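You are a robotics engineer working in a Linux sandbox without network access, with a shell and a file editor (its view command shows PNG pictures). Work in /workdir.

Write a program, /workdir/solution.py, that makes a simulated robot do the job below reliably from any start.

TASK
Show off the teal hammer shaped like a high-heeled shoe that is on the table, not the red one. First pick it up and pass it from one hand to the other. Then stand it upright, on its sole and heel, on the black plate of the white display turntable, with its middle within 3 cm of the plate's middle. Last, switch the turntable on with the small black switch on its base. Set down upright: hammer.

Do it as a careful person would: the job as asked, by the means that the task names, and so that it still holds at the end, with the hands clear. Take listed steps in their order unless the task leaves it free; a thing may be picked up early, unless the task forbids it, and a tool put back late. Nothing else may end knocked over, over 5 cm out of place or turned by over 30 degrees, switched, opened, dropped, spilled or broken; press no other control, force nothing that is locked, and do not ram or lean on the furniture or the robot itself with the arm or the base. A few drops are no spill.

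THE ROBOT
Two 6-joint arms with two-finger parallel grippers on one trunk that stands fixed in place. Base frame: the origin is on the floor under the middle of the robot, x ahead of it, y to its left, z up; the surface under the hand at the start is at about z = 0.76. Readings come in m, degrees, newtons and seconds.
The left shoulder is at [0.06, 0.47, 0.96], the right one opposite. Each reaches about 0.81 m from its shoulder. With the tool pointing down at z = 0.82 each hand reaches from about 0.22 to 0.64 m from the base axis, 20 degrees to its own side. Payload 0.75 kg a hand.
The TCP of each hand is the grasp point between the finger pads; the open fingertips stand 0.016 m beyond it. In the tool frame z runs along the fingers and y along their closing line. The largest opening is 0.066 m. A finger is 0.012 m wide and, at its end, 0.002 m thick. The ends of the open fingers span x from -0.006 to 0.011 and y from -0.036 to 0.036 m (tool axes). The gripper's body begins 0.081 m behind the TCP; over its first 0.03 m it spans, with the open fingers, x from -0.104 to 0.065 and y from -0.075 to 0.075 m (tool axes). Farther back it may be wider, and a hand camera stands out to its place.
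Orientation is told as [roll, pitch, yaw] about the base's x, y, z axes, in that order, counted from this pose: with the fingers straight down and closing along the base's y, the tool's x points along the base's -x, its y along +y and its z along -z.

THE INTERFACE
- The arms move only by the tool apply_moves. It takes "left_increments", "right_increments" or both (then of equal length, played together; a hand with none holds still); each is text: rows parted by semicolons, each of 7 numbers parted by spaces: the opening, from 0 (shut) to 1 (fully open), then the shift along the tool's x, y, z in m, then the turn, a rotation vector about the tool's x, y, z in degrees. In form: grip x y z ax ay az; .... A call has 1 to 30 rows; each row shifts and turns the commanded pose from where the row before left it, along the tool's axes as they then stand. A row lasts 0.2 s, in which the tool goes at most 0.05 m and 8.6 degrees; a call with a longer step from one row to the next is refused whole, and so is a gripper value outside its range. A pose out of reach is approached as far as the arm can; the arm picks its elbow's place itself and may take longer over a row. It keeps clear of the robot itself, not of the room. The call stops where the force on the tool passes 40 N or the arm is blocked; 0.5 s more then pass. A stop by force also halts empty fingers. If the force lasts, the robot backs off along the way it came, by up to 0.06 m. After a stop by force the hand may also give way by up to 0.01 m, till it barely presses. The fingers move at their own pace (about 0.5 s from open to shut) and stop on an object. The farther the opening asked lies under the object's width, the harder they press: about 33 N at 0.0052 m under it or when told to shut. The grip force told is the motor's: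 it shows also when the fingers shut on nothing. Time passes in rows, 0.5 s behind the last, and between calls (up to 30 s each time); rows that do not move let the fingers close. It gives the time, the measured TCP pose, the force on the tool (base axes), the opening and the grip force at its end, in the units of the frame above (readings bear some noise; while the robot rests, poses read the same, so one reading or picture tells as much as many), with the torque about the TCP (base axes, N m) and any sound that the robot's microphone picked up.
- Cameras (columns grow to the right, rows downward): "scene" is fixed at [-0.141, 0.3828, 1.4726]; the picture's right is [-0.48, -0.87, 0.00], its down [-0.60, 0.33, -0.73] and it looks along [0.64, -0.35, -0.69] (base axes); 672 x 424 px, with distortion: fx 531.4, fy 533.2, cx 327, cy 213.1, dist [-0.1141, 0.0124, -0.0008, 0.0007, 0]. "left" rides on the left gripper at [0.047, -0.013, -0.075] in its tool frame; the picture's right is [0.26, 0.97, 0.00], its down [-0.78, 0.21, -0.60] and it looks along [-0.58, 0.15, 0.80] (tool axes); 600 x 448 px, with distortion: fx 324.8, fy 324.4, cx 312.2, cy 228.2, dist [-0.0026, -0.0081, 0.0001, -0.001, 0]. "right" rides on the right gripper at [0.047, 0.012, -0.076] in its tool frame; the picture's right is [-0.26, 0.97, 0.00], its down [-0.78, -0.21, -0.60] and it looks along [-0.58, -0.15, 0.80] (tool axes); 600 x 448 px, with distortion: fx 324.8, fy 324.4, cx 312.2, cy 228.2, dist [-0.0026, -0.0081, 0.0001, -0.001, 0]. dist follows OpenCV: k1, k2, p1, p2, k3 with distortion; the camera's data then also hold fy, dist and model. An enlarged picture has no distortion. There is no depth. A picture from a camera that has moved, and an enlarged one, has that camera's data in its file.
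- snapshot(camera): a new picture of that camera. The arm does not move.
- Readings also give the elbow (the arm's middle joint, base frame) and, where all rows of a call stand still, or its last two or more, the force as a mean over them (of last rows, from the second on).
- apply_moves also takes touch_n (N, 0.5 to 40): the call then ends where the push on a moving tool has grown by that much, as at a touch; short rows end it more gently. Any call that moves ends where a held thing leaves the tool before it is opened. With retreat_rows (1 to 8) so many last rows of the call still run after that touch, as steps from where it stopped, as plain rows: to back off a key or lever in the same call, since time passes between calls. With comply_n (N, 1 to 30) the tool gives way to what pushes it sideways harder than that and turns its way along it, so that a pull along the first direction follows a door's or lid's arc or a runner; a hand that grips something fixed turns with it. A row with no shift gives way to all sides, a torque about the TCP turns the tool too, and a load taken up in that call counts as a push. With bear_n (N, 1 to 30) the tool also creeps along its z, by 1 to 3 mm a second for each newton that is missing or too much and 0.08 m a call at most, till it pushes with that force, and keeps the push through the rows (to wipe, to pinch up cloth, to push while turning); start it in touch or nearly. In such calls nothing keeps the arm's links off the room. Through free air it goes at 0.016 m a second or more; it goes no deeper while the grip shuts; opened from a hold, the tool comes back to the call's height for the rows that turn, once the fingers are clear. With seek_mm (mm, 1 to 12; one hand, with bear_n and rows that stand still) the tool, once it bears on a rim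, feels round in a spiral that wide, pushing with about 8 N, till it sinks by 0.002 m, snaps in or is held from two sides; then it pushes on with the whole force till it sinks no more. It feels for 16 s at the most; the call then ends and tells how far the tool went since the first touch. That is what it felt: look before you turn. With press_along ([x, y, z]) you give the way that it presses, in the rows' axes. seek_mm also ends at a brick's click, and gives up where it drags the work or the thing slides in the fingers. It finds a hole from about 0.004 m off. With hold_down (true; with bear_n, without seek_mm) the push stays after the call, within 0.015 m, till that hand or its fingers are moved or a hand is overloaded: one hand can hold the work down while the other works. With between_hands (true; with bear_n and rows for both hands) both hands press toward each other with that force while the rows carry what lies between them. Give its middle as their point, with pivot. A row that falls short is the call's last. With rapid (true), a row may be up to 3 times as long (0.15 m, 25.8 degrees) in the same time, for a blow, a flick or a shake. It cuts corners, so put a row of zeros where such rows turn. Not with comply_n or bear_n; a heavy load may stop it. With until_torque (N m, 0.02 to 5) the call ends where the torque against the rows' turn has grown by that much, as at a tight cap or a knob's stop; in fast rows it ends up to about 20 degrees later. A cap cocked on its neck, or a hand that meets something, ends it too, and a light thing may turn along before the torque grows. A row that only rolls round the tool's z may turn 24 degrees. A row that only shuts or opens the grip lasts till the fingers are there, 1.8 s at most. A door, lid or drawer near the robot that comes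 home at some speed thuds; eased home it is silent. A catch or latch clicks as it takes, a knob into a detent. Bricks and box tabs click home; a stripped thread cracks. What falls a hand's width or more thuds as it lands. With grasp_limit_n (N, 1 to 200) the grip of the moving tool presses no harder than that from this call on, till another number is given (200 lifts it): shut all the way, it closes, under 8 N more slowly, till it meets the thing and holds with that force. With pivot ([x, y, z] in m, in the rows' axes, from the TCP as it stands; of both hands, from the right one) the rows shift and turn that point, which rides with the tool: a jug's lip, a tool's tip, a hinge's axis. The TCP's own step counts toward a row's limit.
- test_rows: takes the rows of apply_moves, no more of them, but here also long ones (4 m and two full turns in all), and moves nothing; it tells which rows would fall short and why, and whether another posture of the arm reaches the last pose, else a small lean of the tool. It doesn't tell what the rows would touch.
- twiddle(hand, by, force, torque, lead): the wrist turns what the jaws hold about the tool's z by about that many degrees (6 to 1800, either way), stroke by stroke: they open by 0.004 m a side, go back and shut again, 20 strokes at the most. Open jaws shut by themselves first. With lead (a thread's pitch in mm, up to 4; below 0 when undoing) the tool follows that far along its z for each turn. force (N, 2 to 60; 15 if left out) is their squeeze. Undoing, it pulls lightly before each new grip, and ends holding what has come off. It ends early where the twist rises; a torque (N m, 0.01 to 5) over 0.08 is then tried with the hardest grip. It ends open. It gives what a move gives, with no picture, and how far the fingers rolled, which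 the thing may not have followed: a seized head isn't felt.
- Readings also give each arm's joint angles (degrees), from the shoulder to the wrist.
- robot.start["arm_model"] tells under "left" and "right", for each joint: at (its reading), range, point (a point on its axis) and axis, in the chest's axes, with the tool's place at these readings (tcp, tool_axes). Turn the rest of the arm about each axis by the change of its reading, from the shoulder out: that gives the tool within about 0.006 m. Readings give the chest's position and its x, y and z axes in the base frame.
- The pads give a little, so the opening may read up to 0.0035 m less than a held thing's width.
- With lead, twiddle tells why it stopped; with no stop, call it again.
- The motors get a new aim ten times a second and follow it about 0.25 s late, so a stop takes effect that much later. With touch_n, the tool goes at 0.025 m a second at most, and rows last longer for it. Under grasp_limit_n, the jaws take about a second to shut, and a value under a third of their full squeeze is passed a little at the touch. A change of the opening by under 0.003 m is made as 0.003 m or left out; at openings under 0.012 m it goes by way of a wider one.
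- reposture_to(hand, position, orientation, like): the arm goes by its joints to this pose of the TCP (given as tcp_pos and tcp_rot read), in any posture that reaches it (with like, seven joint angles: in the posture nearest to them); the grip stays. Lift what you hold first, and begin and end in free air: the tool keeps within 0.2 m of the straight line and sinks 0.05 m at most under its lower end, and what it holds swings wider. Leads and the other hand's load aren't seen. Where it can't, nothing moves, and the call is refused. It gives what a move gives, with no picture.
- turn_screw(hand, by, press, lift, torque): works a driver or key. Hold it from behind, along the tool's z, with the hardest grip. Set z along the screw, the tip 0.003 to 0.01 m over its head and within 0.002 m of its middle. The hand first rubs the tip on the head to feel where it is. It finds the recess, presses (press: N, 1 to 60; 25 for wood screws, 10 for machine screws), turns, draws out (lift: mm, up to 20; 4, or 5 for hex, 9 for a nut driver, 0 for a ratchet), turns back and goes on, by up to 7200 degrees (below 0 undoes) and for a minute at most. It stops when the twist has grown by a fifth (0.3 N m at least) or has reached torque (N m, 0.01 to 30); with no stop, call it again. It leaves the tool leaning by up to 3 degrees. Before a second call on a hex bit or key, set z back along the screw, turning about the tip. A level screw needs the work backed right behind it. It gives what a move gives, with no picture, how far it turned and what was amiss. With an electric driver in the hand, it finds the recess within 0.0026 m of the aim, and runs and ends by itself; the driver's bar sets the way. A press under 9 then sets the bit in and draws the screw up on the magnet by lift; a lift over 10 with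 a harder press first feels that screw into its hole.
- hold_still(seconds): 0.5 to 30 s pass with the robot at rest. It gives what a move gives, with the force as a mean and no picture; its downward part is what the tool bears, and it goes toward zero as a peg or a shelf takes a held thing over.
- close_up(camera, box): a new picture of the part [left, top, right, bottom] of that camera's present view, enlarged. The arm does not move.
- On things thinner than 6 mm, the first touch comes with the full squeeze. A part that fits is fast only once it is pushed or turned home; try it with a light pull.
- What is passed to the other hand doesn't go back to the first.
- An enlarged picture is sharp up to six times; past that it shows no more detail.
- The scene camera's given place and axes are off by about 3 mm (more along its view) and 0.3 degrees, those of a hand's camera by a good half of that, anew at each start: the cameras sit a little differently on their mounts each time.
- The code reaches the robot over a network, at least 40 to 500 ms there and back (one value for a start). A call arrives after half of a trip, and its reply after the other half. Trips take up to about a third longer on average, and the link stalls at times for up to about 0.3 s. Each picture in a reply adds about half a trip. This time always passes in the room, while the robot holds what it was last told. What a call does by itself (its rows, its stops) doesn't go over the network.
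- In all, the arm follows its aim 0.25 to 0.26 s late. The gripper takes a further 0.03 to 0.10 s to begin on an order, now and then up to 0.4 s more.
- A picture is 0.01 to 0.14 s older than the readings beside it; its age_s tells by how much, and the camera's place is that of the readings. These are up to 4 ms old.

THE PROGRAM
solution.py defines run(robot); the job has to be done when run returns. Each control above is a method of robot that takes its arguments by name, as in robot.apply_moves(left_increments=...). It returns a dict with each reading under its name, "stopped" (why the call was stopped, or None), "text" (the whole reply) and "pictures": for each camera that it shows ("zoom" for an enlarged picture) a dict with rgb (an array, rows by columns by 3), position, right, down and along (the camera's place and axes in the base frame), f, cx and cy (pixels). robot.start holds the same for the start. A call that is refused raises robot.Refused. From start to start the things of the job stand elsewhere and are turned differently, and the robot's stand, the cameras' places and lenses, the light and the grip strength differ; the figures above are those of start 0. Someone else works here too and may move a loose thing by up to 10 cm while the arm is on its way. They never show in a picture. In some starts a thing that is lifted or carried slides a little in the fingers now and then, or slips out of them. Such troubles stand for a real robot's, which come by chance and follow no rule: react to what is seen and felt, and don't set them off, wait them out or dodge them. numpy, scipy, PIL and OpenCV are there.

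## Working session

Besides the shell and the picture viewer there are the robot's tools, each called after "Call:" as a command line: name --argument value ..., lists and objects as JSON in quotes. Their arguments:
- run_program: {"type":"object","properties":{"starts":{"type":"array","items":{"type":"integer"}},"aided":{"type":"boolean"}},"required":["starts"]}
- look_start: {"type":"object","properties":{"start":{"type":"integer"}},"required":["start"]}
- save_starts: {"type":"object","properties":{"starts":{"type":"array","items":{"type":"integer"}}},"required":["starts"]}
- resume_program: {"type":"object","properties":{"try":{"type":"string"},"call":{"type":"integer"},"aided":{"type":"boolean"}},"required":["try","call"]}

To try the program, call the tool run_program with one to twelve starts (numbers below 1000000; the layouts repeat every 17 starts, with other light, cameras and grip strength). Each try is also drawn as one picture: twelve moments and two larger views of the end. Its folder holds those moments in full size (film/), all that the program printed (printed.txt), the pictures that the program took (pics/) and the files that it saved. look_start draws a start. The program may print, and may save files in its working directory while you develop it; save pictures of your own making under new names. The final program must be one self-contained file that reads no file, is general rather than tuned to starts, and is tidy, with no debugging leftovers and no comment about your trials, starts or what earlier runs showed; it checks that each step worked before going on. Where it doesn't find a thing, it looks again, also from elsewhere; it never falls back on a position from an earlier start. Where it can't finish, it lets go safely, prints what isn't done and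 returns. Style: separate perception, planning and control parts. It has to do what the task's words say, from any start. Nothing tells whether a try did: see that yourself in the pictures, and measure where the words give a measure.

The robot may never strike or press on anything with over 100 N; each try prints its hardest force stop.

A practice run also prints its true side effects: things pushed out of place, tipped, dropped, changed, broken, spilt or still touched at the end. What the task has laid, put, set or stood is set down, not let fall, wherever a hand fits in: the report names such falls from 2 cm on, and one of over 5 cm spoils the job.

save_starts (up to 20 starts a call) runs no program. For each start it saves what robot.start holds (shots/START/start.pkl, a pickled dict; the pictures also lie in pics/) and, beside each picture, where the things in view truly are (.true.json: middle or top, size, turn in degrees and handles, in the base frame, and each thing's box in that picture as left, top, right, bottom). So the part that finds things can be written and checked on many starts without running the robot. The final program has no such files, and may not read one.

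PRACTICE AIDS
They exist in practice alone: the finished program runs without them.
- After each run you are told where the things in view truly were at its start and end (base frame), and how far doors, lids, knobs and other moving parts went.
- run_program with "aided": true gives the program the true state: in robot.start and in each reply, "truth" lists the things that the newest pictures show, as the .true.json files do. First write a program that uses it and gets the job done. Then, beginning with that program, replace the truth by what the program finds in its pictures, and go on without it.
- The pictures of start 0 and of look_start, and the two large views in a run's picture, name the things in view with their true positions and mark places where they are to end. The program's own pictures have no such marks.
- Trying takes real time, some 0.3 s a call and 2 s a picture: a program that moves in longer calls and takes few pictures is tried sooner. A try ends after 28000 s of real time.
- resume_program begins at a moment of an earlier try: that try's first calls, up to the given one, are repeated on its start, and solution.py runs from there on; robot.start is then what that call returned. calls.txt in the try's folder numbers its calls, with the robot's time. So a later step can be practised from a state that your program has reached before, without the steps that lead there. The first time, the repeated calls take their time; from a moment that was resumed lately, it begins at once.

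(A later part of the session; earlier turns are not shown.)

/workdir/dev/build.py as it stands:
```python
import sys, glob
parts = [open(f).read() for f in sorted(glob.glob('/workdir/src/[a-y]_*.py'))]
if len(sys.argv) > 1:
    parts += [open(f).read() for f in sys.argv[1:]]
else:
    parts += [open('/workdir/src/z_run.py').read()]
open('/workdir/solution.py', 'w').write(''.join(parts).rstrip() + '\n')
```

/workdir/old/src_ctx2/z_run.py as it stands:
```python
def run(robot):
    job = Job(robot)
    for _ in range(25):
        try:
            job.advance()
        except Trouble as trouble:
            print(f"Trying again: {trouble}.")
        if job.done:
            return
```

```bash
cd /workdir; wc -l src/*.py dev/build.py; cat src/a_geometry.py
```

```text
   78 src/a_geometry.py
  169 src/b_mesh.py
  230 src/c_vision.py
  170 src/d_search.py
   66 src/e_kinematics.py
  249 src/f_planner.py
  393 src/g_control.py
   18 src/z_run.py
    7 dev/build.py
 1380 total
"""Pass the teal shoe hammer from hand to hand, stand it on the turntable and switch that on."""
from contextlib import suppress
from dataclasses import dataclass
from itertools import product

import cv2
import numpy as np
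from scipy.spatial.transform import Rotation

# ======================================================================================
# Geometry: poses are 4 x 4 matrices, angles are degrees unless said otherwise
# ======================================================================================

UP = np.array([0.0, 0.0, 1.0])


def unit(vector):
    vector = np.asarray(vector, float)
    return vector / max(np.linalg.norm(vector), 1e-12)


def pose(position=(0, 0, 0), turn=(0, 0, 0)):
    """Pose from a position and either a rotation vector or a rotation matrix."""
    turn = np.asarray(turn, float)
    result = np.eye(4)
    result[:3, :3] = turn if turn.ndim == 2 else Rotation.from_rotvec(turn, degrees=True).as_matrix()
    result[:3, 3] = position
    return result


def inverse(a):
    return np.linalg.inv(a)


def apply(a, points):
    return np.asarray(points, float) @ a[:3, :3].T + a[:3, 3]


def shifted(a, offset):
    return pose(offset) @ a


def turned(a, turn, about):
    """The pose turned by a rotation vector (outer axes) about a point."""
    about = np.asarray(about, float)
    return pose(about, turn) @ pose(-about) @ a


def turn_between(a, b):
    """Rotation vector (outer axes) that takes the orientation of a to that of b."""
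    return Rotation.from_matrix(b[:3, :3] @ a[:3, :3].T).as_rotvec(degrees=True)


def difference(a, b):
    """Distance and angle between two poses."""
    return np.linalg.norm(b[:3, 3] - a[:3, 3]), np.linalg.norm(turn_between(a, b))


def close(a, b, distance, angle):
    return all(np.less(difference(a, b), (distance, angle)))


def blend(a, b, share):
    return shifted(turned(a, share * turn_between(a, b), a[:3, 3]), share * (b[:3, 3] - a[:3, 3]))


def heading(vector):
    return np.degrees(np.arctan2(vector[1], vector[0]))


def flat_distance(a, b):
    return np.hypot(a[0] - b[0], a[1] - b[1])


def angle_between(u, v):
    return np.degrees(np.arccos(np.clip(unit(u) @ unit(v), -1, 1)))
```

```bash
cd /workdir; cat src/d_search.py
```

```text
def resting(up):
    """The shoe at rest on the ground under the origin, with this direction of its own pointing up."""
    across = unit(np.cross(up, (1, 0, 0)))
    lying = pose(turn=np.array([np.cross(across, unit(up)), across, unit(up)]))
    return shifted(lying, [*-apply(lying, SHOE.middle)[:2], -apply(lying, SHOE.vertices)[:, 2].min()])


UPRIGHT = [np.eye(4)]
LEANING = [resting((0, side * 0.26, 0.97)) for side in (1, -1)]       # from which it rocks upright
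ON_ITS_SIDE = [resting((0.13, side * 0.99, 0.07)) for side in (1, -1)]
FALLEN = ON_ITS_SIDE + [resting((-0.39, 0, -0.92))]
TOE_AND_HEEL = np.array([(0.052, 0, 0.016), (-0.069, 0, 0.045)])
LEVEL = Leeway((0.02, 0.02, 0.001), (0.5, 0.5, 15))
ANYHOW = Leeway((0.02, 0.02, 0.006), (15, 15, 15))
NEAR_REACHES = (20, 14, 9, 6, 4.5, 4.5)


def best(fits):
    return max(fits, key=lambda fit: fit.merit, default=NO_FIT)


def leading(scored, count):
    return [guess for _, guess in sorted(scored, key=lambda entry: -entry[0])[:count]]


def pixel_span(view, point, length):
    return length * view.focal[0] / np.linalg.norm(point - view.pose[:3, 3])


def search_turntable(view):
    """Best fit of the turntable anywhere on the table."""
    spots = [np.array([x, y, TABLE_HEIGHT]) for x in np.arange(0.28, 0.75, 0.08) for y in np.arange(-0.56, 0.6, 0.08)]
    rough = [slide(TURNTABLE, pose(spot, (0, 0, 180)), view, pixel_span(view, spot, 0.05))
             for spot in spots if view.contains(view.pixels(apply(inverse(view.pose), spot)), -20)]
    scored = []
    for guess in leading(rough, 2):
        spot = view.point_at(view.locate(guess[:3, 3]), TABLE_HEIGHT)
        if spot is not None:
            scored += [slide(TURNTABLE, pose(spot, (0, 0, yaw)), view, pixel_span(view, spot, 0.008))
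                       for yaw in range(0, 360, 10)]
    return best(align(TURNTABLE, guess, [view], LEVEL) for guess in leading(scored, 3))


def patches(view, colour):
    """Middles of the patches of a colour that could be part of a shoe on the table, the largest first."""
    _, _, stats, middles = cv2.connectedComponentsWithStats((view.shades[..., colour - BLACK] > 0.4).astype(np.uint8))
    found = []
    for area, middle in sorted(zip(stats[1:, cv2.CC_STAT_AREA], middles[1:]), key=lambda entry: -entry[0]):
        point = view.point_at(middle, TABLE_HEIGHT + 0.03)
        if point is not None and 0.15 < point[0] < 0.72 and abs(point[1]) < 0.7:
            if 0.007 < np.sqrt(area) / pixel_span(view, point, 1.0) < 0.07:
                found.append(middle)
    return found


def guess_shoe(view, turntable, rests, mesh, colour):
    """Scored poses of rest, on the table or on the plate, that put toe or heel on a patch of its colour."""
    scored = []
    for middle, rest, part, raised in product(patches(view, colour)[:3], rests, TOE_AND_HEEL, (False, True)):
        spot = view.point_at(middle, turntable[2, 3] + raised * PLATE_HEIGHT + apply(rest, part)[2])
        for yaw in range(0, 360, 15) if spot is not None else ():
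            guess = pose(turn=(0, 0, yaw)) @ rest
            guess = shifted(guess, spot - apply(guess, part))
            distance = flat_distance(apply(guess, mesh.middle), turntable[:3, 3])
            if distance < PLATE_RADIUS + 0.02 if raised else distance > PLATE_RADIUS:
                score, slid = slide(mesh, guess, view, pixel_span(view, spot, 0.018))
                spot_seen = view.point_at(view.locate(apply(slid, part)), spot[2])
                if spot_seen is not None:
                    scored.append((score, shifted(guess, spot_seen - spot)))
    return scored


def search_shoe(view, turntable):
    """Best fit of the teal shoe: standing, else lying flat, else propped up on something."""
    fit, scored = NO_FIT, []
    for rests, leeway, count in ((UPRIGHT, LEVEL, 3), (FALLEN, LEVEL, 5), ([], ANYHOW, 10)):
        scored += guess_shoe(view, turntable, rests, SHOE, TEAL)
        rival = best(align(SHOE, guess, [view], leeway) for guess in leading(scored, count))
        if rival.merit > fit.merit + 0.05:
            fit = rival
        if fit.match > 0.85:
            break
    return fit


def search_red_shoe(view, turntable):
    guesses = leading(guess_shoe(view, turntable, UPRIGHT, RED_SHOE, RED), 8)
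    return best(align(RED_SHOE, guess, [view], LEVEL) for guess in guesses)


def track(mesh, guesses, views, leeway):
    """Fit a thing that is near one of the guesses, which are first slid across the first view."""
    radius = min(110.0, pixel_span(views[0], apply(guesses[0], mesh.middle), 3 * np.max(leeway.shift)))
    slid = [(slide(mesh, guess, views[0], radius), guess) for guess in guesses]
    starts = [(guesses[0], guesses[0]), *leading([(score, (guess, start)) for (score, start), guess in slid], 3)]
    return best(align(mesh, guess, views, leeway, NEAR_REACHES, start) for guess, start in starts)


class Eyes:
    """Takes pictures and tells where the things are in them."""

    def __init__(self, robot, arms):
        self.robot, self.arms = robot, arms
        self.overview = View(robot.start["pictures"]["scene"])
        self.lens_offsets = {arm.side: self.lens_offset(arm) for arm in arms}

    def lens_offset(self, arm):
        """How far a hand's camera sits from its given place, told by where it sees its own fingers."""
        view = View(self.robot.start["pictures"][arm.side])
        fit = align(finger_mesh(arm.opening), arm.reading, [view], Leeway(0.004, 0.1), NEAR_REACHES)
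        offset = -(inverse(arm.reading) @ fit.pose)[:3, 3]
        return offset if fit.match > 0.4 and np.linalg.norm(offset) < 0.009 else np.zeros(3)

    def view(self, picture, carrier=None, shoe=None):
        """A picture from the scene camera or a carrying arm's, with the arms and perhaps the shoe in the way."""
        screens = [arm.parts()[:2] if arm is carrier else arm.parts() for arm in self.arms]
        screens = np.concatenate(screens if shoe is None else [*screens, apply(shoe, SHOE_PARTS)])
        if carrier is None:
            return View(picture, screens=screens)
        return View(picture, carrier.pose @ pose(self.lens_offsets[carrier.side]) @ inverse(carrier.reading), screens)

    def picture(self, camera):
        return self.robot.snapshot(camera=camera)["pictures"][camera]

    def enlarged(self, point, radius=0.12):
        size = self.overview.size
        half = size / size[1] * min(pixel_span(self.overview, point, radius), size[1] / 2 - 1)
        middle = np.clip(self.overview.locate(point), half, size - half)
        box = [int(value) for value in (*(middle - half), *(middle + half))]
        return self.robot.close_up(camera="scene", box=box)["pictures"]["zoom"]

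    def from_hand(self, arm):
        return self.view(self.picture(arm.side), arm)

    def close_up(self, point):
        return self.view(self.enlarged(point))

    def confirm(self, mesh, known):
        """Whether the scene camera sees a thing at rest where it is known."""
        fit = align(mesh, known, [self.close_up(apply(known, mesh.middle))], LEVEL)
        return fit.passes(FOUND) and close(known, fit.pose, 0.006, 5)

    def find(self, mesh, search, near=None):
        """Look where a thing last was, then over the whole table, then through the hands' cameras."""
        if near is not None:
            fit = search(self.close_up(apply(near, mesh.middle)))
            if fit.match > 0.8 and fit.shown > 0.7:
                return fit.pose
        fit = search(self.view(self.picture("scene")))
        if fit.match > 0.45:
            fit = best([fit, search(self.close_up(apply(fit.pose, mesh.middle)))])
        for arm in self.arms:
            if not fit.passes(FOUND):
                fit = search(self.from_hand(arm))
        return fit.pose if fit.passes(FOUND) else None

    def plate_turns(self, turntable):
        """Whether anything on the plate changes between two pictures while the robot rests."""
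        spots = np.mgrid[-0.07:0.07:0.0015, -0.07:0.07:0.0015].reshape(2, -1).T
        spots = apply(turntable, np.insert(spots[np.hypot(*spots.T) < 0.07], 2, PLATE_HEIGHT, 1))
        brightness = []
        for wait in (0.5, 1.0):
            self.robot.hold_still(seconds=wait)
            view = self.close_up(turntable[:3, 3] + PLATE_HEIGHT * UP)
            column, row = np.clip(view.locate(spots), 0, view.size - 1).astype(int).T
            brightness.append(cv2.GaussianBlur(view.rgb.max(-1).astype(np.float32), (0, 0), 1.5)[row, column])
        change = brightness[1] - brightness[0]
        return np.sum(np.abs(change - np.median(change)) > 25) >= 4
```

```bash
cd /workdir; cat src/c_vision.py
```

```text
# ======================================================================================
# Perception
# ======================================================================================

class View:
    """One picture, its camera, the robot's parts that may be in the way, and each pixel's shades."""

    def __init__(self, picture, correction=np.eye(4), screens=np.zeros((0, 8, 3))):
        self.focal = np.array([picture["f"], picture.get("fy", picture["f"])], float)
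        self.centre = np.array([picture["cx"], picture["cy"]], float)
        axes = np.column_stack([picture["right"], picture["down"], picture["along"]])
        self.pose = correction @ pose(picture["position"], Rotation.from_matrix(axes).as_matrix())
        self.rgb = np.ascontiguousarray(picture["rgb"], np.uint8)
        self.size = np.array(self.rgb.shape[1::-1])
        self.distortion = np.array(picture.get("dist", np.zeros(5)), float)
        smooth = cv2.GaussianBlur(self.rgb.astype(np.float32), (0, 0), 0.7)
        red, green, blue = np.moveaxis(smooth, -1, 0)
        cool = np.minimum(green, blue) - red - np.maximum(0, blue - 1.35 * green)
        self.shades = np.dstack([np.clip((90 - smooth.max(-1)) / 70, 0, 1),
                                 np.clip(0.77 - 2.3 * (red - blue) / (red + 20), 0, 1),
                                 smooth.min(-1) / 160,
                                 np.clip(3.0 * cool / (green + 25), 0, 1),
                                 np.clip(3.0 * (red - np.maximum(green, blue)) / (red + 20) - 0.8, 0, 1)])
        self.screens = planes(apply(inverse(self.pose), screens))

    def pixels(self, local):
        """Pixels of points given in the camera's frame."""
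        flat = local[..., :2] / np.maximum(local[..., 2:], 1e-4)
        return flat * self.focal + self.centre

    def rays(self, pixels):
        flat = (np.asarray(pixels, float) - self.centre) / self.focal
        return np.concatenate([flat, np.ones_like(flat[..., :1])], -1)

    def distorted(self, pixels):
        """Where ideal pixels lie in the picture as it was taken."""
        x, y = np.moveaxis((pixels - self.centre) / self.focal, -1, 0)
        k1, k2, p1, p2, k3 = self.distortion
        r2 = x * x + y * y
        gain = 1 + r2 * (k1 + r2 * (k2 + r2 * k3))
        bent = np.stack([x * gain + 2 * p1 * x * y + p2 * (r2 + 2 * x * x),
                         y * gain + 2 * p2 * x * y + p1 * (r2 + 2 * y * y)], -1)
        return np.where(r2[..., None] < 2.0, bent * self.focal + self.centre, -99.0)

    def locate(self, points):
        """Where points of the room lie in the picture as it was taken."""
        return self.distorted(self.pixels(apply(inverse(self.pose), points)))

    def point_at(self, pixel, height):
        """The point at a height that a pixel of the picture shows; None if it looks away from that height."""
        ideal = np.asarray(pixel, float)
        for _ in range(6):
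            ideal = ideal + pixel - self.distorted(ideal)
        ray = self.pose[:3, :3] @ self.rays(ideal)
        reach = (height - self.pose[2, 3]) / ray[2]
        return self.pose[:3, 3] + reach * ray if reach > 0 else None

    def contains(self, pixels, margin=2):
        real = self.distorted(pixels)
        return np.all((real >= margin) & (real < self.size - 1 - margin), -1)

    def shows(self, local):
        """Which points, given in the camera's frame, lie in the picture with nothing known in the way."""
        return self.contains(self.pixels(local), 3) & ~screened(self.screens, local, 0.002)

    def sample(self, colours, paths):
        """The shade of each path's colour along that path of ideal pixels."""
        real = self.distorted(paths).astype(np.float32)
        values = cv2.remap(self.shades, real, None, cv2.INTER_LINEAR, borderMode=cv2.BORDER_REPLICATE)
        return values[np.arange(len(paths)), :, colours - BLACK]


def cast(triangles, colours, rays):
    """Colour class and depth of the nearest triangle (camera frame) along each ray."""
    a, b, c = triangles.transpose(1, 0, 2)
    planes = np.stack([np.cross(b, c), np.cross(c, a), np.cross(a, b)])
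    volume = np.sum(a * planes[0], -1)
    real = np.abs(volume) > 1e-13
    planes = (planes[:, real] / volume[real, None]).astype(np.float32)
    u, v, w = (rays.astype(np.float32) @ plane.T for plane in planes)
    nearness = np.where((u >= 0) & (v >= 0) & (w >= 0), u + v + w, 0)
    best = nearness.argmax(1)
    nearest = nearness[np.arange(len(rays)), best]
    return np.where(nearest > 0, colours[real][best], NOTHING), 1 / np.maximum(nearest, 1e-6)


@dataclass
class Outline:
    """Points on the visible borders of a thing's coloured faces."""
    points: np.ndarray      # in the thing's frame
    normals: np.ndarray     # in the picture, pointing out of the coloured face
    colours: np.ndarray
    shown: float            # share of the borders that neither the robot hides nor the frame cuts off


def outline(mesh, in_camera, view, count=260):
    local = apply(in_camera, mesh.vertices)
    triangles = local[mesh.faces]
    facing = np.sum(triangles[:, 0] * np.cross(triangles[:, 1], triangles[:, 2]), -1) > 0
    first, second = mesh.edge_faces.T
    border = (first == second) | (facing[first] != facing[second]) | (mesh.colours[first] != mesh.colours[second])
    edges = mesh.edges[border & (local[mesh.edges, 2].min(1) > 0.01)]
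    ends = view.pixels(local[edges])
    along = ends[:, 1] - ends[:, 0]
    lengths = np.linalg.norm(along, axis=1)
    reach = np.cumsum(np.minimum(lengths, 200) * view.contains(ends, -100).any(1))
    if not len(reach) or reach[-1] < 1:
        return None
    marks = (np.arange(2 * count) + 0.5) * reach[-1] / (2 * count)
    which = np.searchsorted(reach, marks)
    shares = 1 - ((reach[which] - marks) / np.minimum(lengths[which], 200))[:, None]
    points = mesh.vertices[edges[which, 0]] * (1 - shares) + mesh.vertices[edges[which, 1]] * shares
    seen = apply(in_camera, points)
    pixels = view.pixels(seen)
    normals = along[which, ::-1] * [1, -1] / lengths[which, None]
    (ahead, ahead_depth), (behind, behind_depth) = (
        cast(triangles, mesh.colours, view.rays(pixels + side * 0.3 * normals)) for side in (1, -1))
    colours = np.maximum(ahead, behind)
    real = (ahead != behind) & (colours > PLAIN) & (colours < MIXED)
    real &= np.minimum(ahead_depth, behind_depth) > seen[:, 2] - 0.002
    good = real & view.shows(seen)
    normals = np.where((ahead == colours)[:, None], -normals, normals)
    return Outline(points[good], normals[good], colours[good], good.sum() / real.sum()) if good.sum() > 5 else None


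def find_borders(view, pixels, line, reach):
    """For each outline point: how far along its normal the picture's border lies, and how sharp it is."""
    step = max(0.5, reach / 12)
    offsets = np.arange(-18, 19) * step
    path = pixels[:, None] + offsets[None, :, None] * line.normals[:, None]
    profile = view.sample(line.colours, path)
    drop = (profile[:, :-4] + profile[:, 1:-3] - profile[:, 3:-1] - profile[:, 4:]) / 2
    offsets = offsets[2:-2]
    best = np.argmax((np.minimum(drop, 0.6) + 0.1 * drop) * np.exp(-0.5 * (offsets / (1.2 * reach)) ** 2), 1)
    rows = np.arange(len(pixels))
    for _ in range(3):
        best = np.clip(best, 1, len(offsets) - 2)
        best = best + np.argmax(drop[rows[:, None], best[:, None] + [-1, 0, 1]], 1) - 1
    best = np.clip(best, 1, len(offsets) - 2)
    before, peak, after = (drop[rows, best + k] for k in (-1, 0, 1))
    between = np.clip(0.5 * (before - after) / np.minimum(before - 2 * peak + after, -1e-6), -1, 1)
    return offsets[best] + between * step, peak


@dataclass
class Fit:
    """Where a thing was seen, and how well its outline met the picture."""
    pose: np.ndarray
    match: float            # share of the shown outline that lies on a border in the picture
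    shown: float            # share of the outline that is in sight, summed over the views

    @property
    def merit(self):
        return self.match * min(2 * self.shown, 1.0) ** 0.5

    def passes(self, match):
        return self.match > match and self.shown > 0.2


NO_FIT = Fit(np.eye(4), 0.0, 0.0)
FOUND, TRACKED = 0.62, 0.5      # the match that a search must reach, and a fit near a known pose


@dataclass
class Leeway:
    """How far a guess may be off along and about the axes of a frame; by default the base's, at the thing's middle."""
    shift: tuple
    turn: tuple
    frame: np.ndarray = None


def align(mesh, guess, views, leeway, reaches=(12, 9, 6, 4, 3, 2.5, 2.5), start=None):
    """Move a thing's pose till its outline lies on the borders in the views, looking less far in each round."""
    frame = pose(apply(guess, mesh.middle)) if leeway.frame is None else leeway.frame
    axes, middle = frame[:3, :3], apply(inverse(guess), frame[:3, 3])
    scale = np.concatenate([np.broadcast_to(leeway.shift, 3), np.broadcast_to(leeway.turn, 3)])
    fit = Fit(guess if start is None else start, 0.0, 0.0)
    for reach in reaches:
        pivot = apply(fit.pose, middle)
        slopes, gaps, sharp, shown = [np.zeros((0, 6))], [np.zeros(0)], [np.zeros(0)], 0.0
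        for view in views:
            to_camera = inverse(view.pose)
            line = outline(mesh, to_camera @ fit.pose, view)
            if line is None:
                continue
            shown += line.shown
            points = apply(fit.pose, line.points)
            local = apply(to_camera, points)
            gap, sharpness = find_borders(view, view.pixels(local), line, reach)
            flat = line.normals * view.focal / local[:, 2:]
            push = np.column_stack([flat, -np.sum(flat * local[:, :2], 1) / local[:, 2]]) @ view.pose[:3, :3].T
            slopes.append(np.hstack([push @ axes, np.radians(np.cross(points - pivot, push)) @ axes]) * scale)
            gaps.append(gap)
            sharp.append(sharpness)
        slopes, gaps, sharp = map(np.concatenate, (slopes, gaps, sharp))
        if len(gaps) < 15:
            return NO_FIT
        drift = np.concatenate([(pivot - frame[:3, 3]) @ axes, turn_between(guess, fit.pose) @ axes]) / scale
        step = np.zeros(6)
        for tolerance in reach * np.array([1.0, 0.6, 0.4, 0.3]):
            weights = np.clip(sharp / 0.15 - 0.5, 0, 1) / (1 + ((gaps - slopes @ step) / tolerance) ** 2) ** 2
            weighted = slopes.T * weights / reach ** 2
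            step = np.linalg.solve(weighted @ slopes + np.eye(6), weighted @ gaps - drift)
        match = np.mean((sharp > 0.1) & (np.abs(gaps - slopes @ step) < 0.7 * reach))
        shift, turn = (step * scale).reshape(2, 3) @ axes.T
        fit = Fit(shifted(turned(fit.pose, turn, pivot), shift), match, shown)
    return fit


def slide(mesh, guess, view, radius):
    """Slide the guess across the picture to where its outline has the most contrast."""
    in_camera = inverse(view.pose) @ guess
    line = outline(mesh, in_camera, view, 70)
    if line is None or len(line.points) < 12:
        return 0.0, guess
    local = apply(in_camera, line.points)
    step = max(1.5, radius / 12)
    grid = np.mgrid[-radius:radius + 0.1:step, -radius:radius + 0.1:step].reshape(2, -1).T
    pixels = view.distorted(view.pixels(local))
    contrast = 0
    for side in (1, -1):
        column, row = np.moveaxis((pixels - side * max(2.0, step) * line.normals)[:, None] + grid + 0.5, -1, 0).astype(int)
        column, row = np.clip(column, 0, view.size[0] - 1), np.clip(row, 0, view.size[1] - 1)
        contrast = contrast + side * view.shades[row, column, line.colours[:, None] - BLACK]
    scores = np.clip(contrast, -0.4, 0.4).mean(0) / 0.4
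    best = scores.argmax()
    offset = view.pose[:3, :2] @ (grid[best] / view.focal) * np.median(local[:, 2])
    return scores[best] * line.shown ** 0.25, shifted(guess, offset)
```

```bash
cd /workdir; cat src/g_control.py src/z_run.py
```

```text
# ======================================================================================
# Control
# ======================================================================================

class Trouble(Exception):
    """A step didn't go as planned."""


class Calibration:
    """Why a hand is not where it is read: offsets of the six joints, of the scene, and of the tool on the wrist."""
    SPREAD = np.array([0.8, 0.6, 0.7, 2.0, 2.0, 2.5] + [0.005] * 3 + [0.002] * 3 + [0.7] * 3)

    def __init__(self, kinematics, offsets=np.zeros(15)):
        self.kinematics, self.offsets = kinematics, offsets
        self.of_joints, self.of_scene, self.of_tool = offsets[:6], offsets[6:9], pose(offsets[9:12], offsets[12:])

    def true_pose(self, joints):
        return shifted(self.kinematics.tool(joints + self.of_joints), self.of_scene) @ self.of_tool

    def joints_for(self, true):
        return self.kinematics.joints(shifted(true @ inverse(self.of_tool), -self.of_scene)) - self.of_joints

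    def explaining(self, joints, true):
        """The most likely change of the offsets that puts the hand at a true pose."""
        def miss(offsets):
            tool = Calibration(self.kinematics, offsets).true_pose(joints)
            return np.concatenate([tool[:3, 3] - true[:3, 3], turn_between(true, tool)])

        offsets = self.offsets
        for _ in range(3):
            slopes = np.array([miss(offsets + 0.01 * step) - miss(offsets) for step in np.diag(self.SPREAD)]).T / 0.01
            offsets = offsets - self.SPREAD * (np.linalg.pinv(slopes) @ miss(offsets))
        return Calibration(self.kinematics, offsets)


class Arm:
    """One arm with its gripper. Poses are true ones: the readings, corrected by what the cameras saw."""
    # A joint that turns round only starts to follow once its aim has gone this much farther.
    SLACK = np.array([0.2, 1.4, 0.65, 0.3, 0.45, 0.3])

    def __init__(self, robot, side):
        self.robot, self.side = robot, side
        self.kinematics = Kinematics(robot.start, side)
        self.calibration = Calibration(self.kinematics)
        self.grip = WIDE
        self.held = None        # the shoe's pose in the tool's frame
        self.other = None
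        self.lead = np.zeros(6)
        self.read(robot.start)

    def read(self, reply):
        axes = Rotation.from_euler("xyz", reply[f"{self.side}_tcp_rot"], degrees=True).as_matrix() @ POINTING_DOWN
        self.reading = pose(reply[f"{self.side}_tcp_pos"], axes)
        self.joints = self.kinematics.joints(self.reading)
        self.opening = reply[f"{self.side}_opening"]

    @property
    def pose(self):
        return self.calibration.true_pose(self.joints)

    def parts(self):
        return self.kinematics.parts(self.pose, self.opening)

    def correct(self, believed, true):
        """Shift the belief about the hand so that a thing comes to lie at its true pose, if that is credible."""
        tool = true @ inverse(believed) @ self.pose
        credible = close(self.reading, tool, 0.035, 15)
        if credible:
            self.calibration = self.calibration.explaining(self.joints, tool)
        return credible

    def aims(self, route):
        """The poses to command, from the present one on: each joint is led the way it turns."""
        joints = [self.joints, *map(self.calibration.joints_for, route)]
        aims = [self.kinematics.tool(self.joints + self.lead * self.SLACK)]
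        for last, coming in zip(joints, joints[1:]):
            self.lead = np.clip(self.lead + (coming - last) / 0.25, -0.5, 0.5)
            aims.append(self.kinematics.tool(coming + self.lead * self.SLACK))
        return aims

    def send(self, rows):
        try:
            reply = self.robot.apply_moves(**{f"{self.side}_increments": "; ".join(rows)})
        except self.robot.Refused as refusal:
            raise Trouble(f"a move of the {self.side} arm was refused: {refusal}") from refusal
        self.read(reply)
        self.other.read(reply)
        for arm in (self, self.other):
            if arm.held is not None and arm.opening < SHUT:
                arm.held = None
                raise Trouble(f"the shoe has left the {arm.side} hand")
        if reply["stopped"]:
            raise Trouble(f"the {self.side} arm was stopped: {reply['stopped']}")

    def follow(self, route):
        """Go through poses, one a row, or more rows where the step is long."""
        first, *aims = self.aims(route)
        stops = [first]
        for aim in aims:
            stops += straight(stops[-1], aim, *((0.04, 7.5) if self.held is None else (0.028, 6.0)))
        steps = [inverse(a) @ b for a, b in zip(stops, stops[1:])]
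        rows = [(self.grip / WIDE, *step[:3, 3], *turn_between(np.eye(4), step)) for step in steps]
        rows = [" ".join(f"{value:.5f}" for value in row) for row in rows]
        for first in range(0, len(rows), 30):
            self.send(rows[first:first + 30])

    def settle(self, goal, tolerance):
        """Go straight to a pose, and make up for what the joints' friction holds back."""
        for attempt in range(8):
            distance, angle = difference(self.pose, goal)
            if distance < tolerance and angle < 2.0:
                return
            self.follow(straight(self.pose, goal, 0.02 if attempt == 0 else 0.01))
        if difference(self.pose, goal)[0] > 0.005 + tolerance:
            raise Trouble(f"the {self.side} hand doesn't get to its aim")

    def back_off(self, distance=STAND_OFF):
        self.follow(straight(self.pose, backed(self.pose, distance)))

    def set_grip(self, opening):
        if opening > 0:
            self.held = None
        if opening != self.grip:
            self.grip = opening
            self.follow([self.pose] * 2)

    def lower_till_it_bears(self, expected):
        """Sink by small steps till the hand no longer follows."""
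        start, sent = self.pose[2, 3], 0.0
        for step in [expected + 0.004] + [0.004] * 6:
            before = self.pose[2, 3]
            self.follow(straight(self.pose, shifted(self.pose, -step * UP), 0.003))
            sent += step
            if step - (before - self.pose[2, 3]) > 0.0025 and sent - (start - self.pose[2, 3]) > 0.004:
                return
        raise Trouble("the shoe meets no ground")


class Job:
    """The steps of the job, each chosen from what the hands hold and what the cameras see."""

    def __init__(self, robot):
        self.left, self.right = self.arms = Arm(robot, "left"), Arm(robot, "right")
        self.left.other, self.right.other = self.right, self.left
        self.eyes = Eyes(robot, self.arms)
        self.planner = Planner({arm.side: arm.kinematics for arm in self.arms}, self.eyes.overview.pose[:3, 3])
        self.shoe = None
        self.passed = self.set_down = self.shown = self.running = False

    @property
    def holder(self):
        return next((arm for arm in (self.right, self.left) if arm.held is not None), None)

    @property
    def done(self):
        return self.shown and self.running

    # ---- looking ----

    def find(self, name, mesh, search, near):
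        """Find a thing; where it isn't seen, move the empty hands and look again."""
        for lookouts in ((), *zip(self.planner.lookouts("left"), self.planner.lookouts("right"))):
            for arm, lookout in zip(self.arms, lookouts):
                if arm.held is None:
                    self.travel(arm, lookout)
            found = self.eyes.find(mesh, search, near)
            if found is not None:
                return found
        raise Trouble(f"the {name} is nowhere to be seen")

    def find_turntable(self):
        """Find the turntable anew unless it stands where it did; tell whether it does."""
        known = self.planner.turntable
        if known is not None and self.eyes.confirm(TURNTABLE, known):
            return True
        self.planner.turntable = self.find("turntable", TURNTABLE, search_turntable, known)
        return known is not None and close(known, self.planner.turntable, 0.008, 6)

    def find_shoe(self):
        turntable = self.planner.turntable
        self.shoe = self.find("teal shoe", SHOE, lambda view: search_shoe(view, turntable), self.shoe)
        if self.planner.first_place is None:
            self.planner.first_place = self.shoe[:2, 3]
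        top = turntable[:3, 3] + PLATE_HEIGHT * UP
        self.shown = (self.passed and self.set_down and angle_between(self.shoe[:3, 2], UP) < 8
                      and abs(self.shoe[2, 3] - top[2]) < 0.01 and flat_distance(self.shoe[:3, 3], top) < 0.025)

    def find_red_shoe(self):
        self.sight(self.right, TURNTABLE, self.planner.turntable)
        views = self.eyes.overview, self.eyes.from_hand(self.right)
        fit = best(search_red_shoe(view, self.planner.turntable) for view in views)
        self.planner.red_shoe = fit.pose if fit.passes(FOUND) else None

    def sight(self, arm, mesh, known, view=None, doubt=1.0):
        """Correct the belief about a hand by its view of a thing; tell whether the thing was where it is known."""
        fit = track(mesh, [known], [view or self.eyes.from_hand(arm)], Leeway(0.015 * doubt, 5 * doubt, arm.pose))
        return fit.passes(TRACKED) and arm.correct(fit.pose, known)

    def check_hold(self, arm):
        """See how the shoe lies in the fingers, between which it may have slid or swung."""
        tool = arm.pose
        guesses = [turned(shifted(tool @ arm.held, -sunk * UP), swung * tool[:3, 1], tool[:3, 3])
                   for sunk in (0, 0.012, 0.024) for swung in sorted(range(-60, 61, 15), key=abs)]
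        fit = track(SHOE, guesses, [self.eyes.from_hand(arm)], Leeway((0.008, 0.003, 0.008), (3, 8, 3), tool))
        if fit.passes(TRACKED):
            arm.held = inverse(tool) @ fit.pose

    def watch(self, arm):
        """Correct the belief about a hand by seeing the shoe in it from outside."""
        shoe, watcher, views = arm.pose @ arm.held, arm.other, []
        if flat_distance(watcher.pose[:3, 3], self.planner.turntable[:3, 3]) < 0.15:
            picture = self.eyes.picture(watcher.side)
            if self.sight(watcher, TURNTABLE, self.planner.turntable, self.eyes.view(picture, watcher, shoe)):
                views.append(self.eyes.view(picture, watcher))
        views.append(self.eyes.close_up(apply(shoe, SHOE.middle)))
        fit = track(SHOE, [shoe], views, Leeway(0.01, 4, arm.pose))
        if fit.passes(TRACKED):
            arm.correct(shoe, fit.pose)

    # ---- moving ----

    def travel(self, arm, goal):
        other = arm.other
        shoe = None if arm.held is not None else self.shoe if other.held is None else other.pose @ other.held
        route = self.planner.plan_route(arm.side, arm.pose, goal, arm.opening, arm.held, shoe, other.parts())
        if route is None:
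            raise Trouble(f"there is no free way for the {arm.side} arm")
        arm.follow(route)

    def park(self, arm):
        """Take an empty hand up, away from the things and out of the scene camera's sight of them."""
        if arm.pose[2, 3] < TABLE_HEIGHT + 0.1:
            arm.back_off()
        spot = self.planner.plan_parking(arm.side, arm.pose, self.shoe)
        if spot is not None:
            self.travel(arm, spot)

    def close_on(self, arm, grasp):
        """Go to the shoe, close in by the hand's camera, shut the fingers and check that they hold it."""
        goal = self.shoe @ grasp.tool
        arm.set_grip(grasp.opening)
        self.travel(arm, viewpoint(goal))
        stages = viewpoint(goal), backed(goal, 0.05), backed(goal, 0.025), goal
        try:
            for stage, tolerance, doubt in zip(stages, (0.012, 0.005, 0.003, 0.002), (1.3, 0.6, 0.3, 0.2)):
                arm.settle(stage, tolerance)
                if not self.sight(arm, SHOE, self.shoe, doubt=doubt):
                    raise Trouble("the shoe isn't seen where it was")
            arm.settle(goal, 0.0025)
            arm.set_grip(0.0)
            if not SHUT < arm.opening < 0.04:
                raise Trouble(f"the {arm.side} hand missed the shoe")
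        except Trouble:
            arm.set_grip(grasp.opening)
            arm.back_off(max(0.0, STAND_OFF - difference(arm.pose, goal)[0]))
            arm.calibration = Calibration(arm.kinematics, arm.calibration.offsets / 2)
            raise
        arm.held = inverse(arm.pose) @ self.shoe

    def pick(self, arm, grasp):
        self.set_down = False
        self.close_on(arm, grasp)
        self.check_hold(arm)
        rise = self.planner.turntable[2, 3] + PLATE_HEIGHT + CLEARANCE - apply(self.shoe, SHOE.vertices)[:, 2].min()
        arm.follow(straight(arm.pose, shifted(arm.pose, (rise + 0.01) * UP), 0.015))

    def bring(self, arm, shoe):
        """Carry the shoe to a pose in the air; tell whether it still lies in the fingers as it did."""
        held = arm.held
        self.travel(arm, shoe @ inverse(held))
        self.check_hold(arm)
        return close(held, arm.held, 0.01, 6)

    def pass_over(self, plan):
        left, right = self.arms
        if not (self.bring(left, plan.shoe) and self.find_turntable()):
            return
        self.watch(left)
        left.settle(plan.shoe @ inverse(left.held), 0.006)
        self.shoe = left.pose @ left.held
        self.close_on(right, plan.taker)
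        left.set_grip(WIDE)
        self.passed = True
        left.back_off()

    def put(self, arm, place, opening):
        """Set the shoe down, checking on the way that it and the turntable are as the plan has them."""
        if not self.bring(arm, shifted(place, CLEARANCE * UP)):
            return
        self.watch(arm)
        arm.settle(shifted(place, 0.018 * UP) @ inverse(arm.held), 0.004)
        if not self.find_turntable():
            return
        self.check_hold(arm)
        self.watch(arm)
        arm.settle(shifted(place, 0.006 * UP) @ inverse(arm.held), 0.003)
        arm.lower_till_it_bears(0.006)
        self.shoe, self.set_down = place, True
        arm.set_grip(opening)
        arm.back_off()

    def flip_switch(self, on):
        """Press the rocker with shut fingers, a little deeper each time, till the plate does as it should."""
        for depth in (0.008, 0.012, 0.016):
            press = self.planner.plan_press(self.shoe, on)
            if press is None:
                raise Trouble("the switch is out of reach")
            side, tool = press
            arm = self.left if side == "left" else self.right
            self.park(arm.other)
            arm.set_grip(0.0)
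            above = shifted(tool, 0.005 * UP)
            self.travel(arm, backed(above, STAND_OFF))
            for distance, tolerance, doubt in ((0.06, 0.008, 1), (0.03, 0.004, 0.6), (0.01, 0.003, 0.4)):
                arm.settle(backed(above, distance), tolerance)
                if not self.sight(arm, TURNTABLE, self.planner.turntable, doubt=doubt):
                    raise Trouble("the turntable isn't seen where it was")
            arm.settle(above, 0.002)
            bottom = shifted(arm.pose, (tool[2, 3] - depth - arm.pose[2, 3]) * UP)
            clear = shifted(arm.pose, 0.015 * UP)
            arm.follow([*straight(arm.pose, bottom, 0.005), bottom, bottom, clear, backed(clear, STAND_OFF)])
            self.park(arm)
            self.running = self.eyes.plate_turns(self.planner.turntable)
            if self.running == on:
                return
        raise Trouble("the switch doesn't give")

    # ---- deciding ----

    def carry_on(self, arm):
        """Bring the held shoe one step nearer to the plate."""
        self.check_hold(arm)
        grasp = held_by(inverse(arm.held))
        for detours in range(3):
            plan = self.planner.plan_carry(arm.side, grasp, detours, arm.pose @ arm.held)
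            if plan is not None:
                return self.pass_over(plan) if plan.taker else self.put(arm, plan.shoe, grasp.opening)
        raise Trouble(f"the {arm.side} hand can't bring the shoe anywhere")

    def fetch(self):
        """Pick the shoe up: with the left hand before the pass, and only with the right one after it."""
        arm = self.right if self.passed else self.left
        for detours in range(3):
            plan = self.planner.plan_pick(arm.side, self.shoe, detours)
            if plan is not None:
                self.park(arm.other)
                return self.pick(arm, plan.taker)
        self.set_down = True
        raise Trouble(f"the {arm.side} hand can't take the shoe as it lies")

    def survey(self):
        """With both hands empty: see where the things are and whether the plate turns."""
        if self.shoe is None:
            self.find_turntable()
            self.find_red_shoe()
        else:
            for arm in sorted(self.arms, key=lambda arm: -arm.pose[2, 3]):
                self.park(arm)
            self.find_turntable()
            self.running = self.eyes.plate_turns(self.planner.turntable)
        self.find_shoe()

    def advance(self):
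        """Take the next step."""
        if self.holder is not None:
            return self.carry_on(self.holder)
        self.survey()
        if self.shown != self.running:
            self.flip_switch(on=self.shown)
            self.find_turntable()
            self.find_shoe()
        elif not self.shown:
            self.fetch()

    def give_up(self):
        """Put down what is held, take the hands away and tell what is left to do."""
        arm = self.holder
        with suppress(Trouble):
            if arm is not None:
                place = self.planner.plan_unload(arm.side, arm.pose, arm.held)
                self.travel(arm, shifted(place, CLEARANCE * UP) @ inverse(arm.held))
                arm.lower_till_it_bears(CLEARANCE)
                self.shoe = place
                arm.set_grip(held_by(inverse(arm.held)).opening)
        for arm in self.arms:
            with suppress(Trouble):
                if arm.held is None and self.planner.turntable is not None:
                    self.park(arm)
        steps = {"passing the shoe from hand to hand": self.passed, "standing it on the plate": self.shown,
                 "switching the turntable on": self.done}
        print("Not done:", ", ".join(step for step, done in steps.items() if not done) + ".")


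MOST_STEPS, MOST_TROUBLES = 60, 20


def run(robot):
    job = Job(robot)
    troubles = 0
    for _ in range(MOST_STEPS):
        try:
            job.advance()
        except Trouble as trouble:
            print(f"Trouble: {trouble}.")
            troubles += 1
        if job.done:
            print("The shoe has been passed and stands on the turning plate.")
            return
        if troubles == MOST_TROUBLES:
            break
    job.give_up()
```

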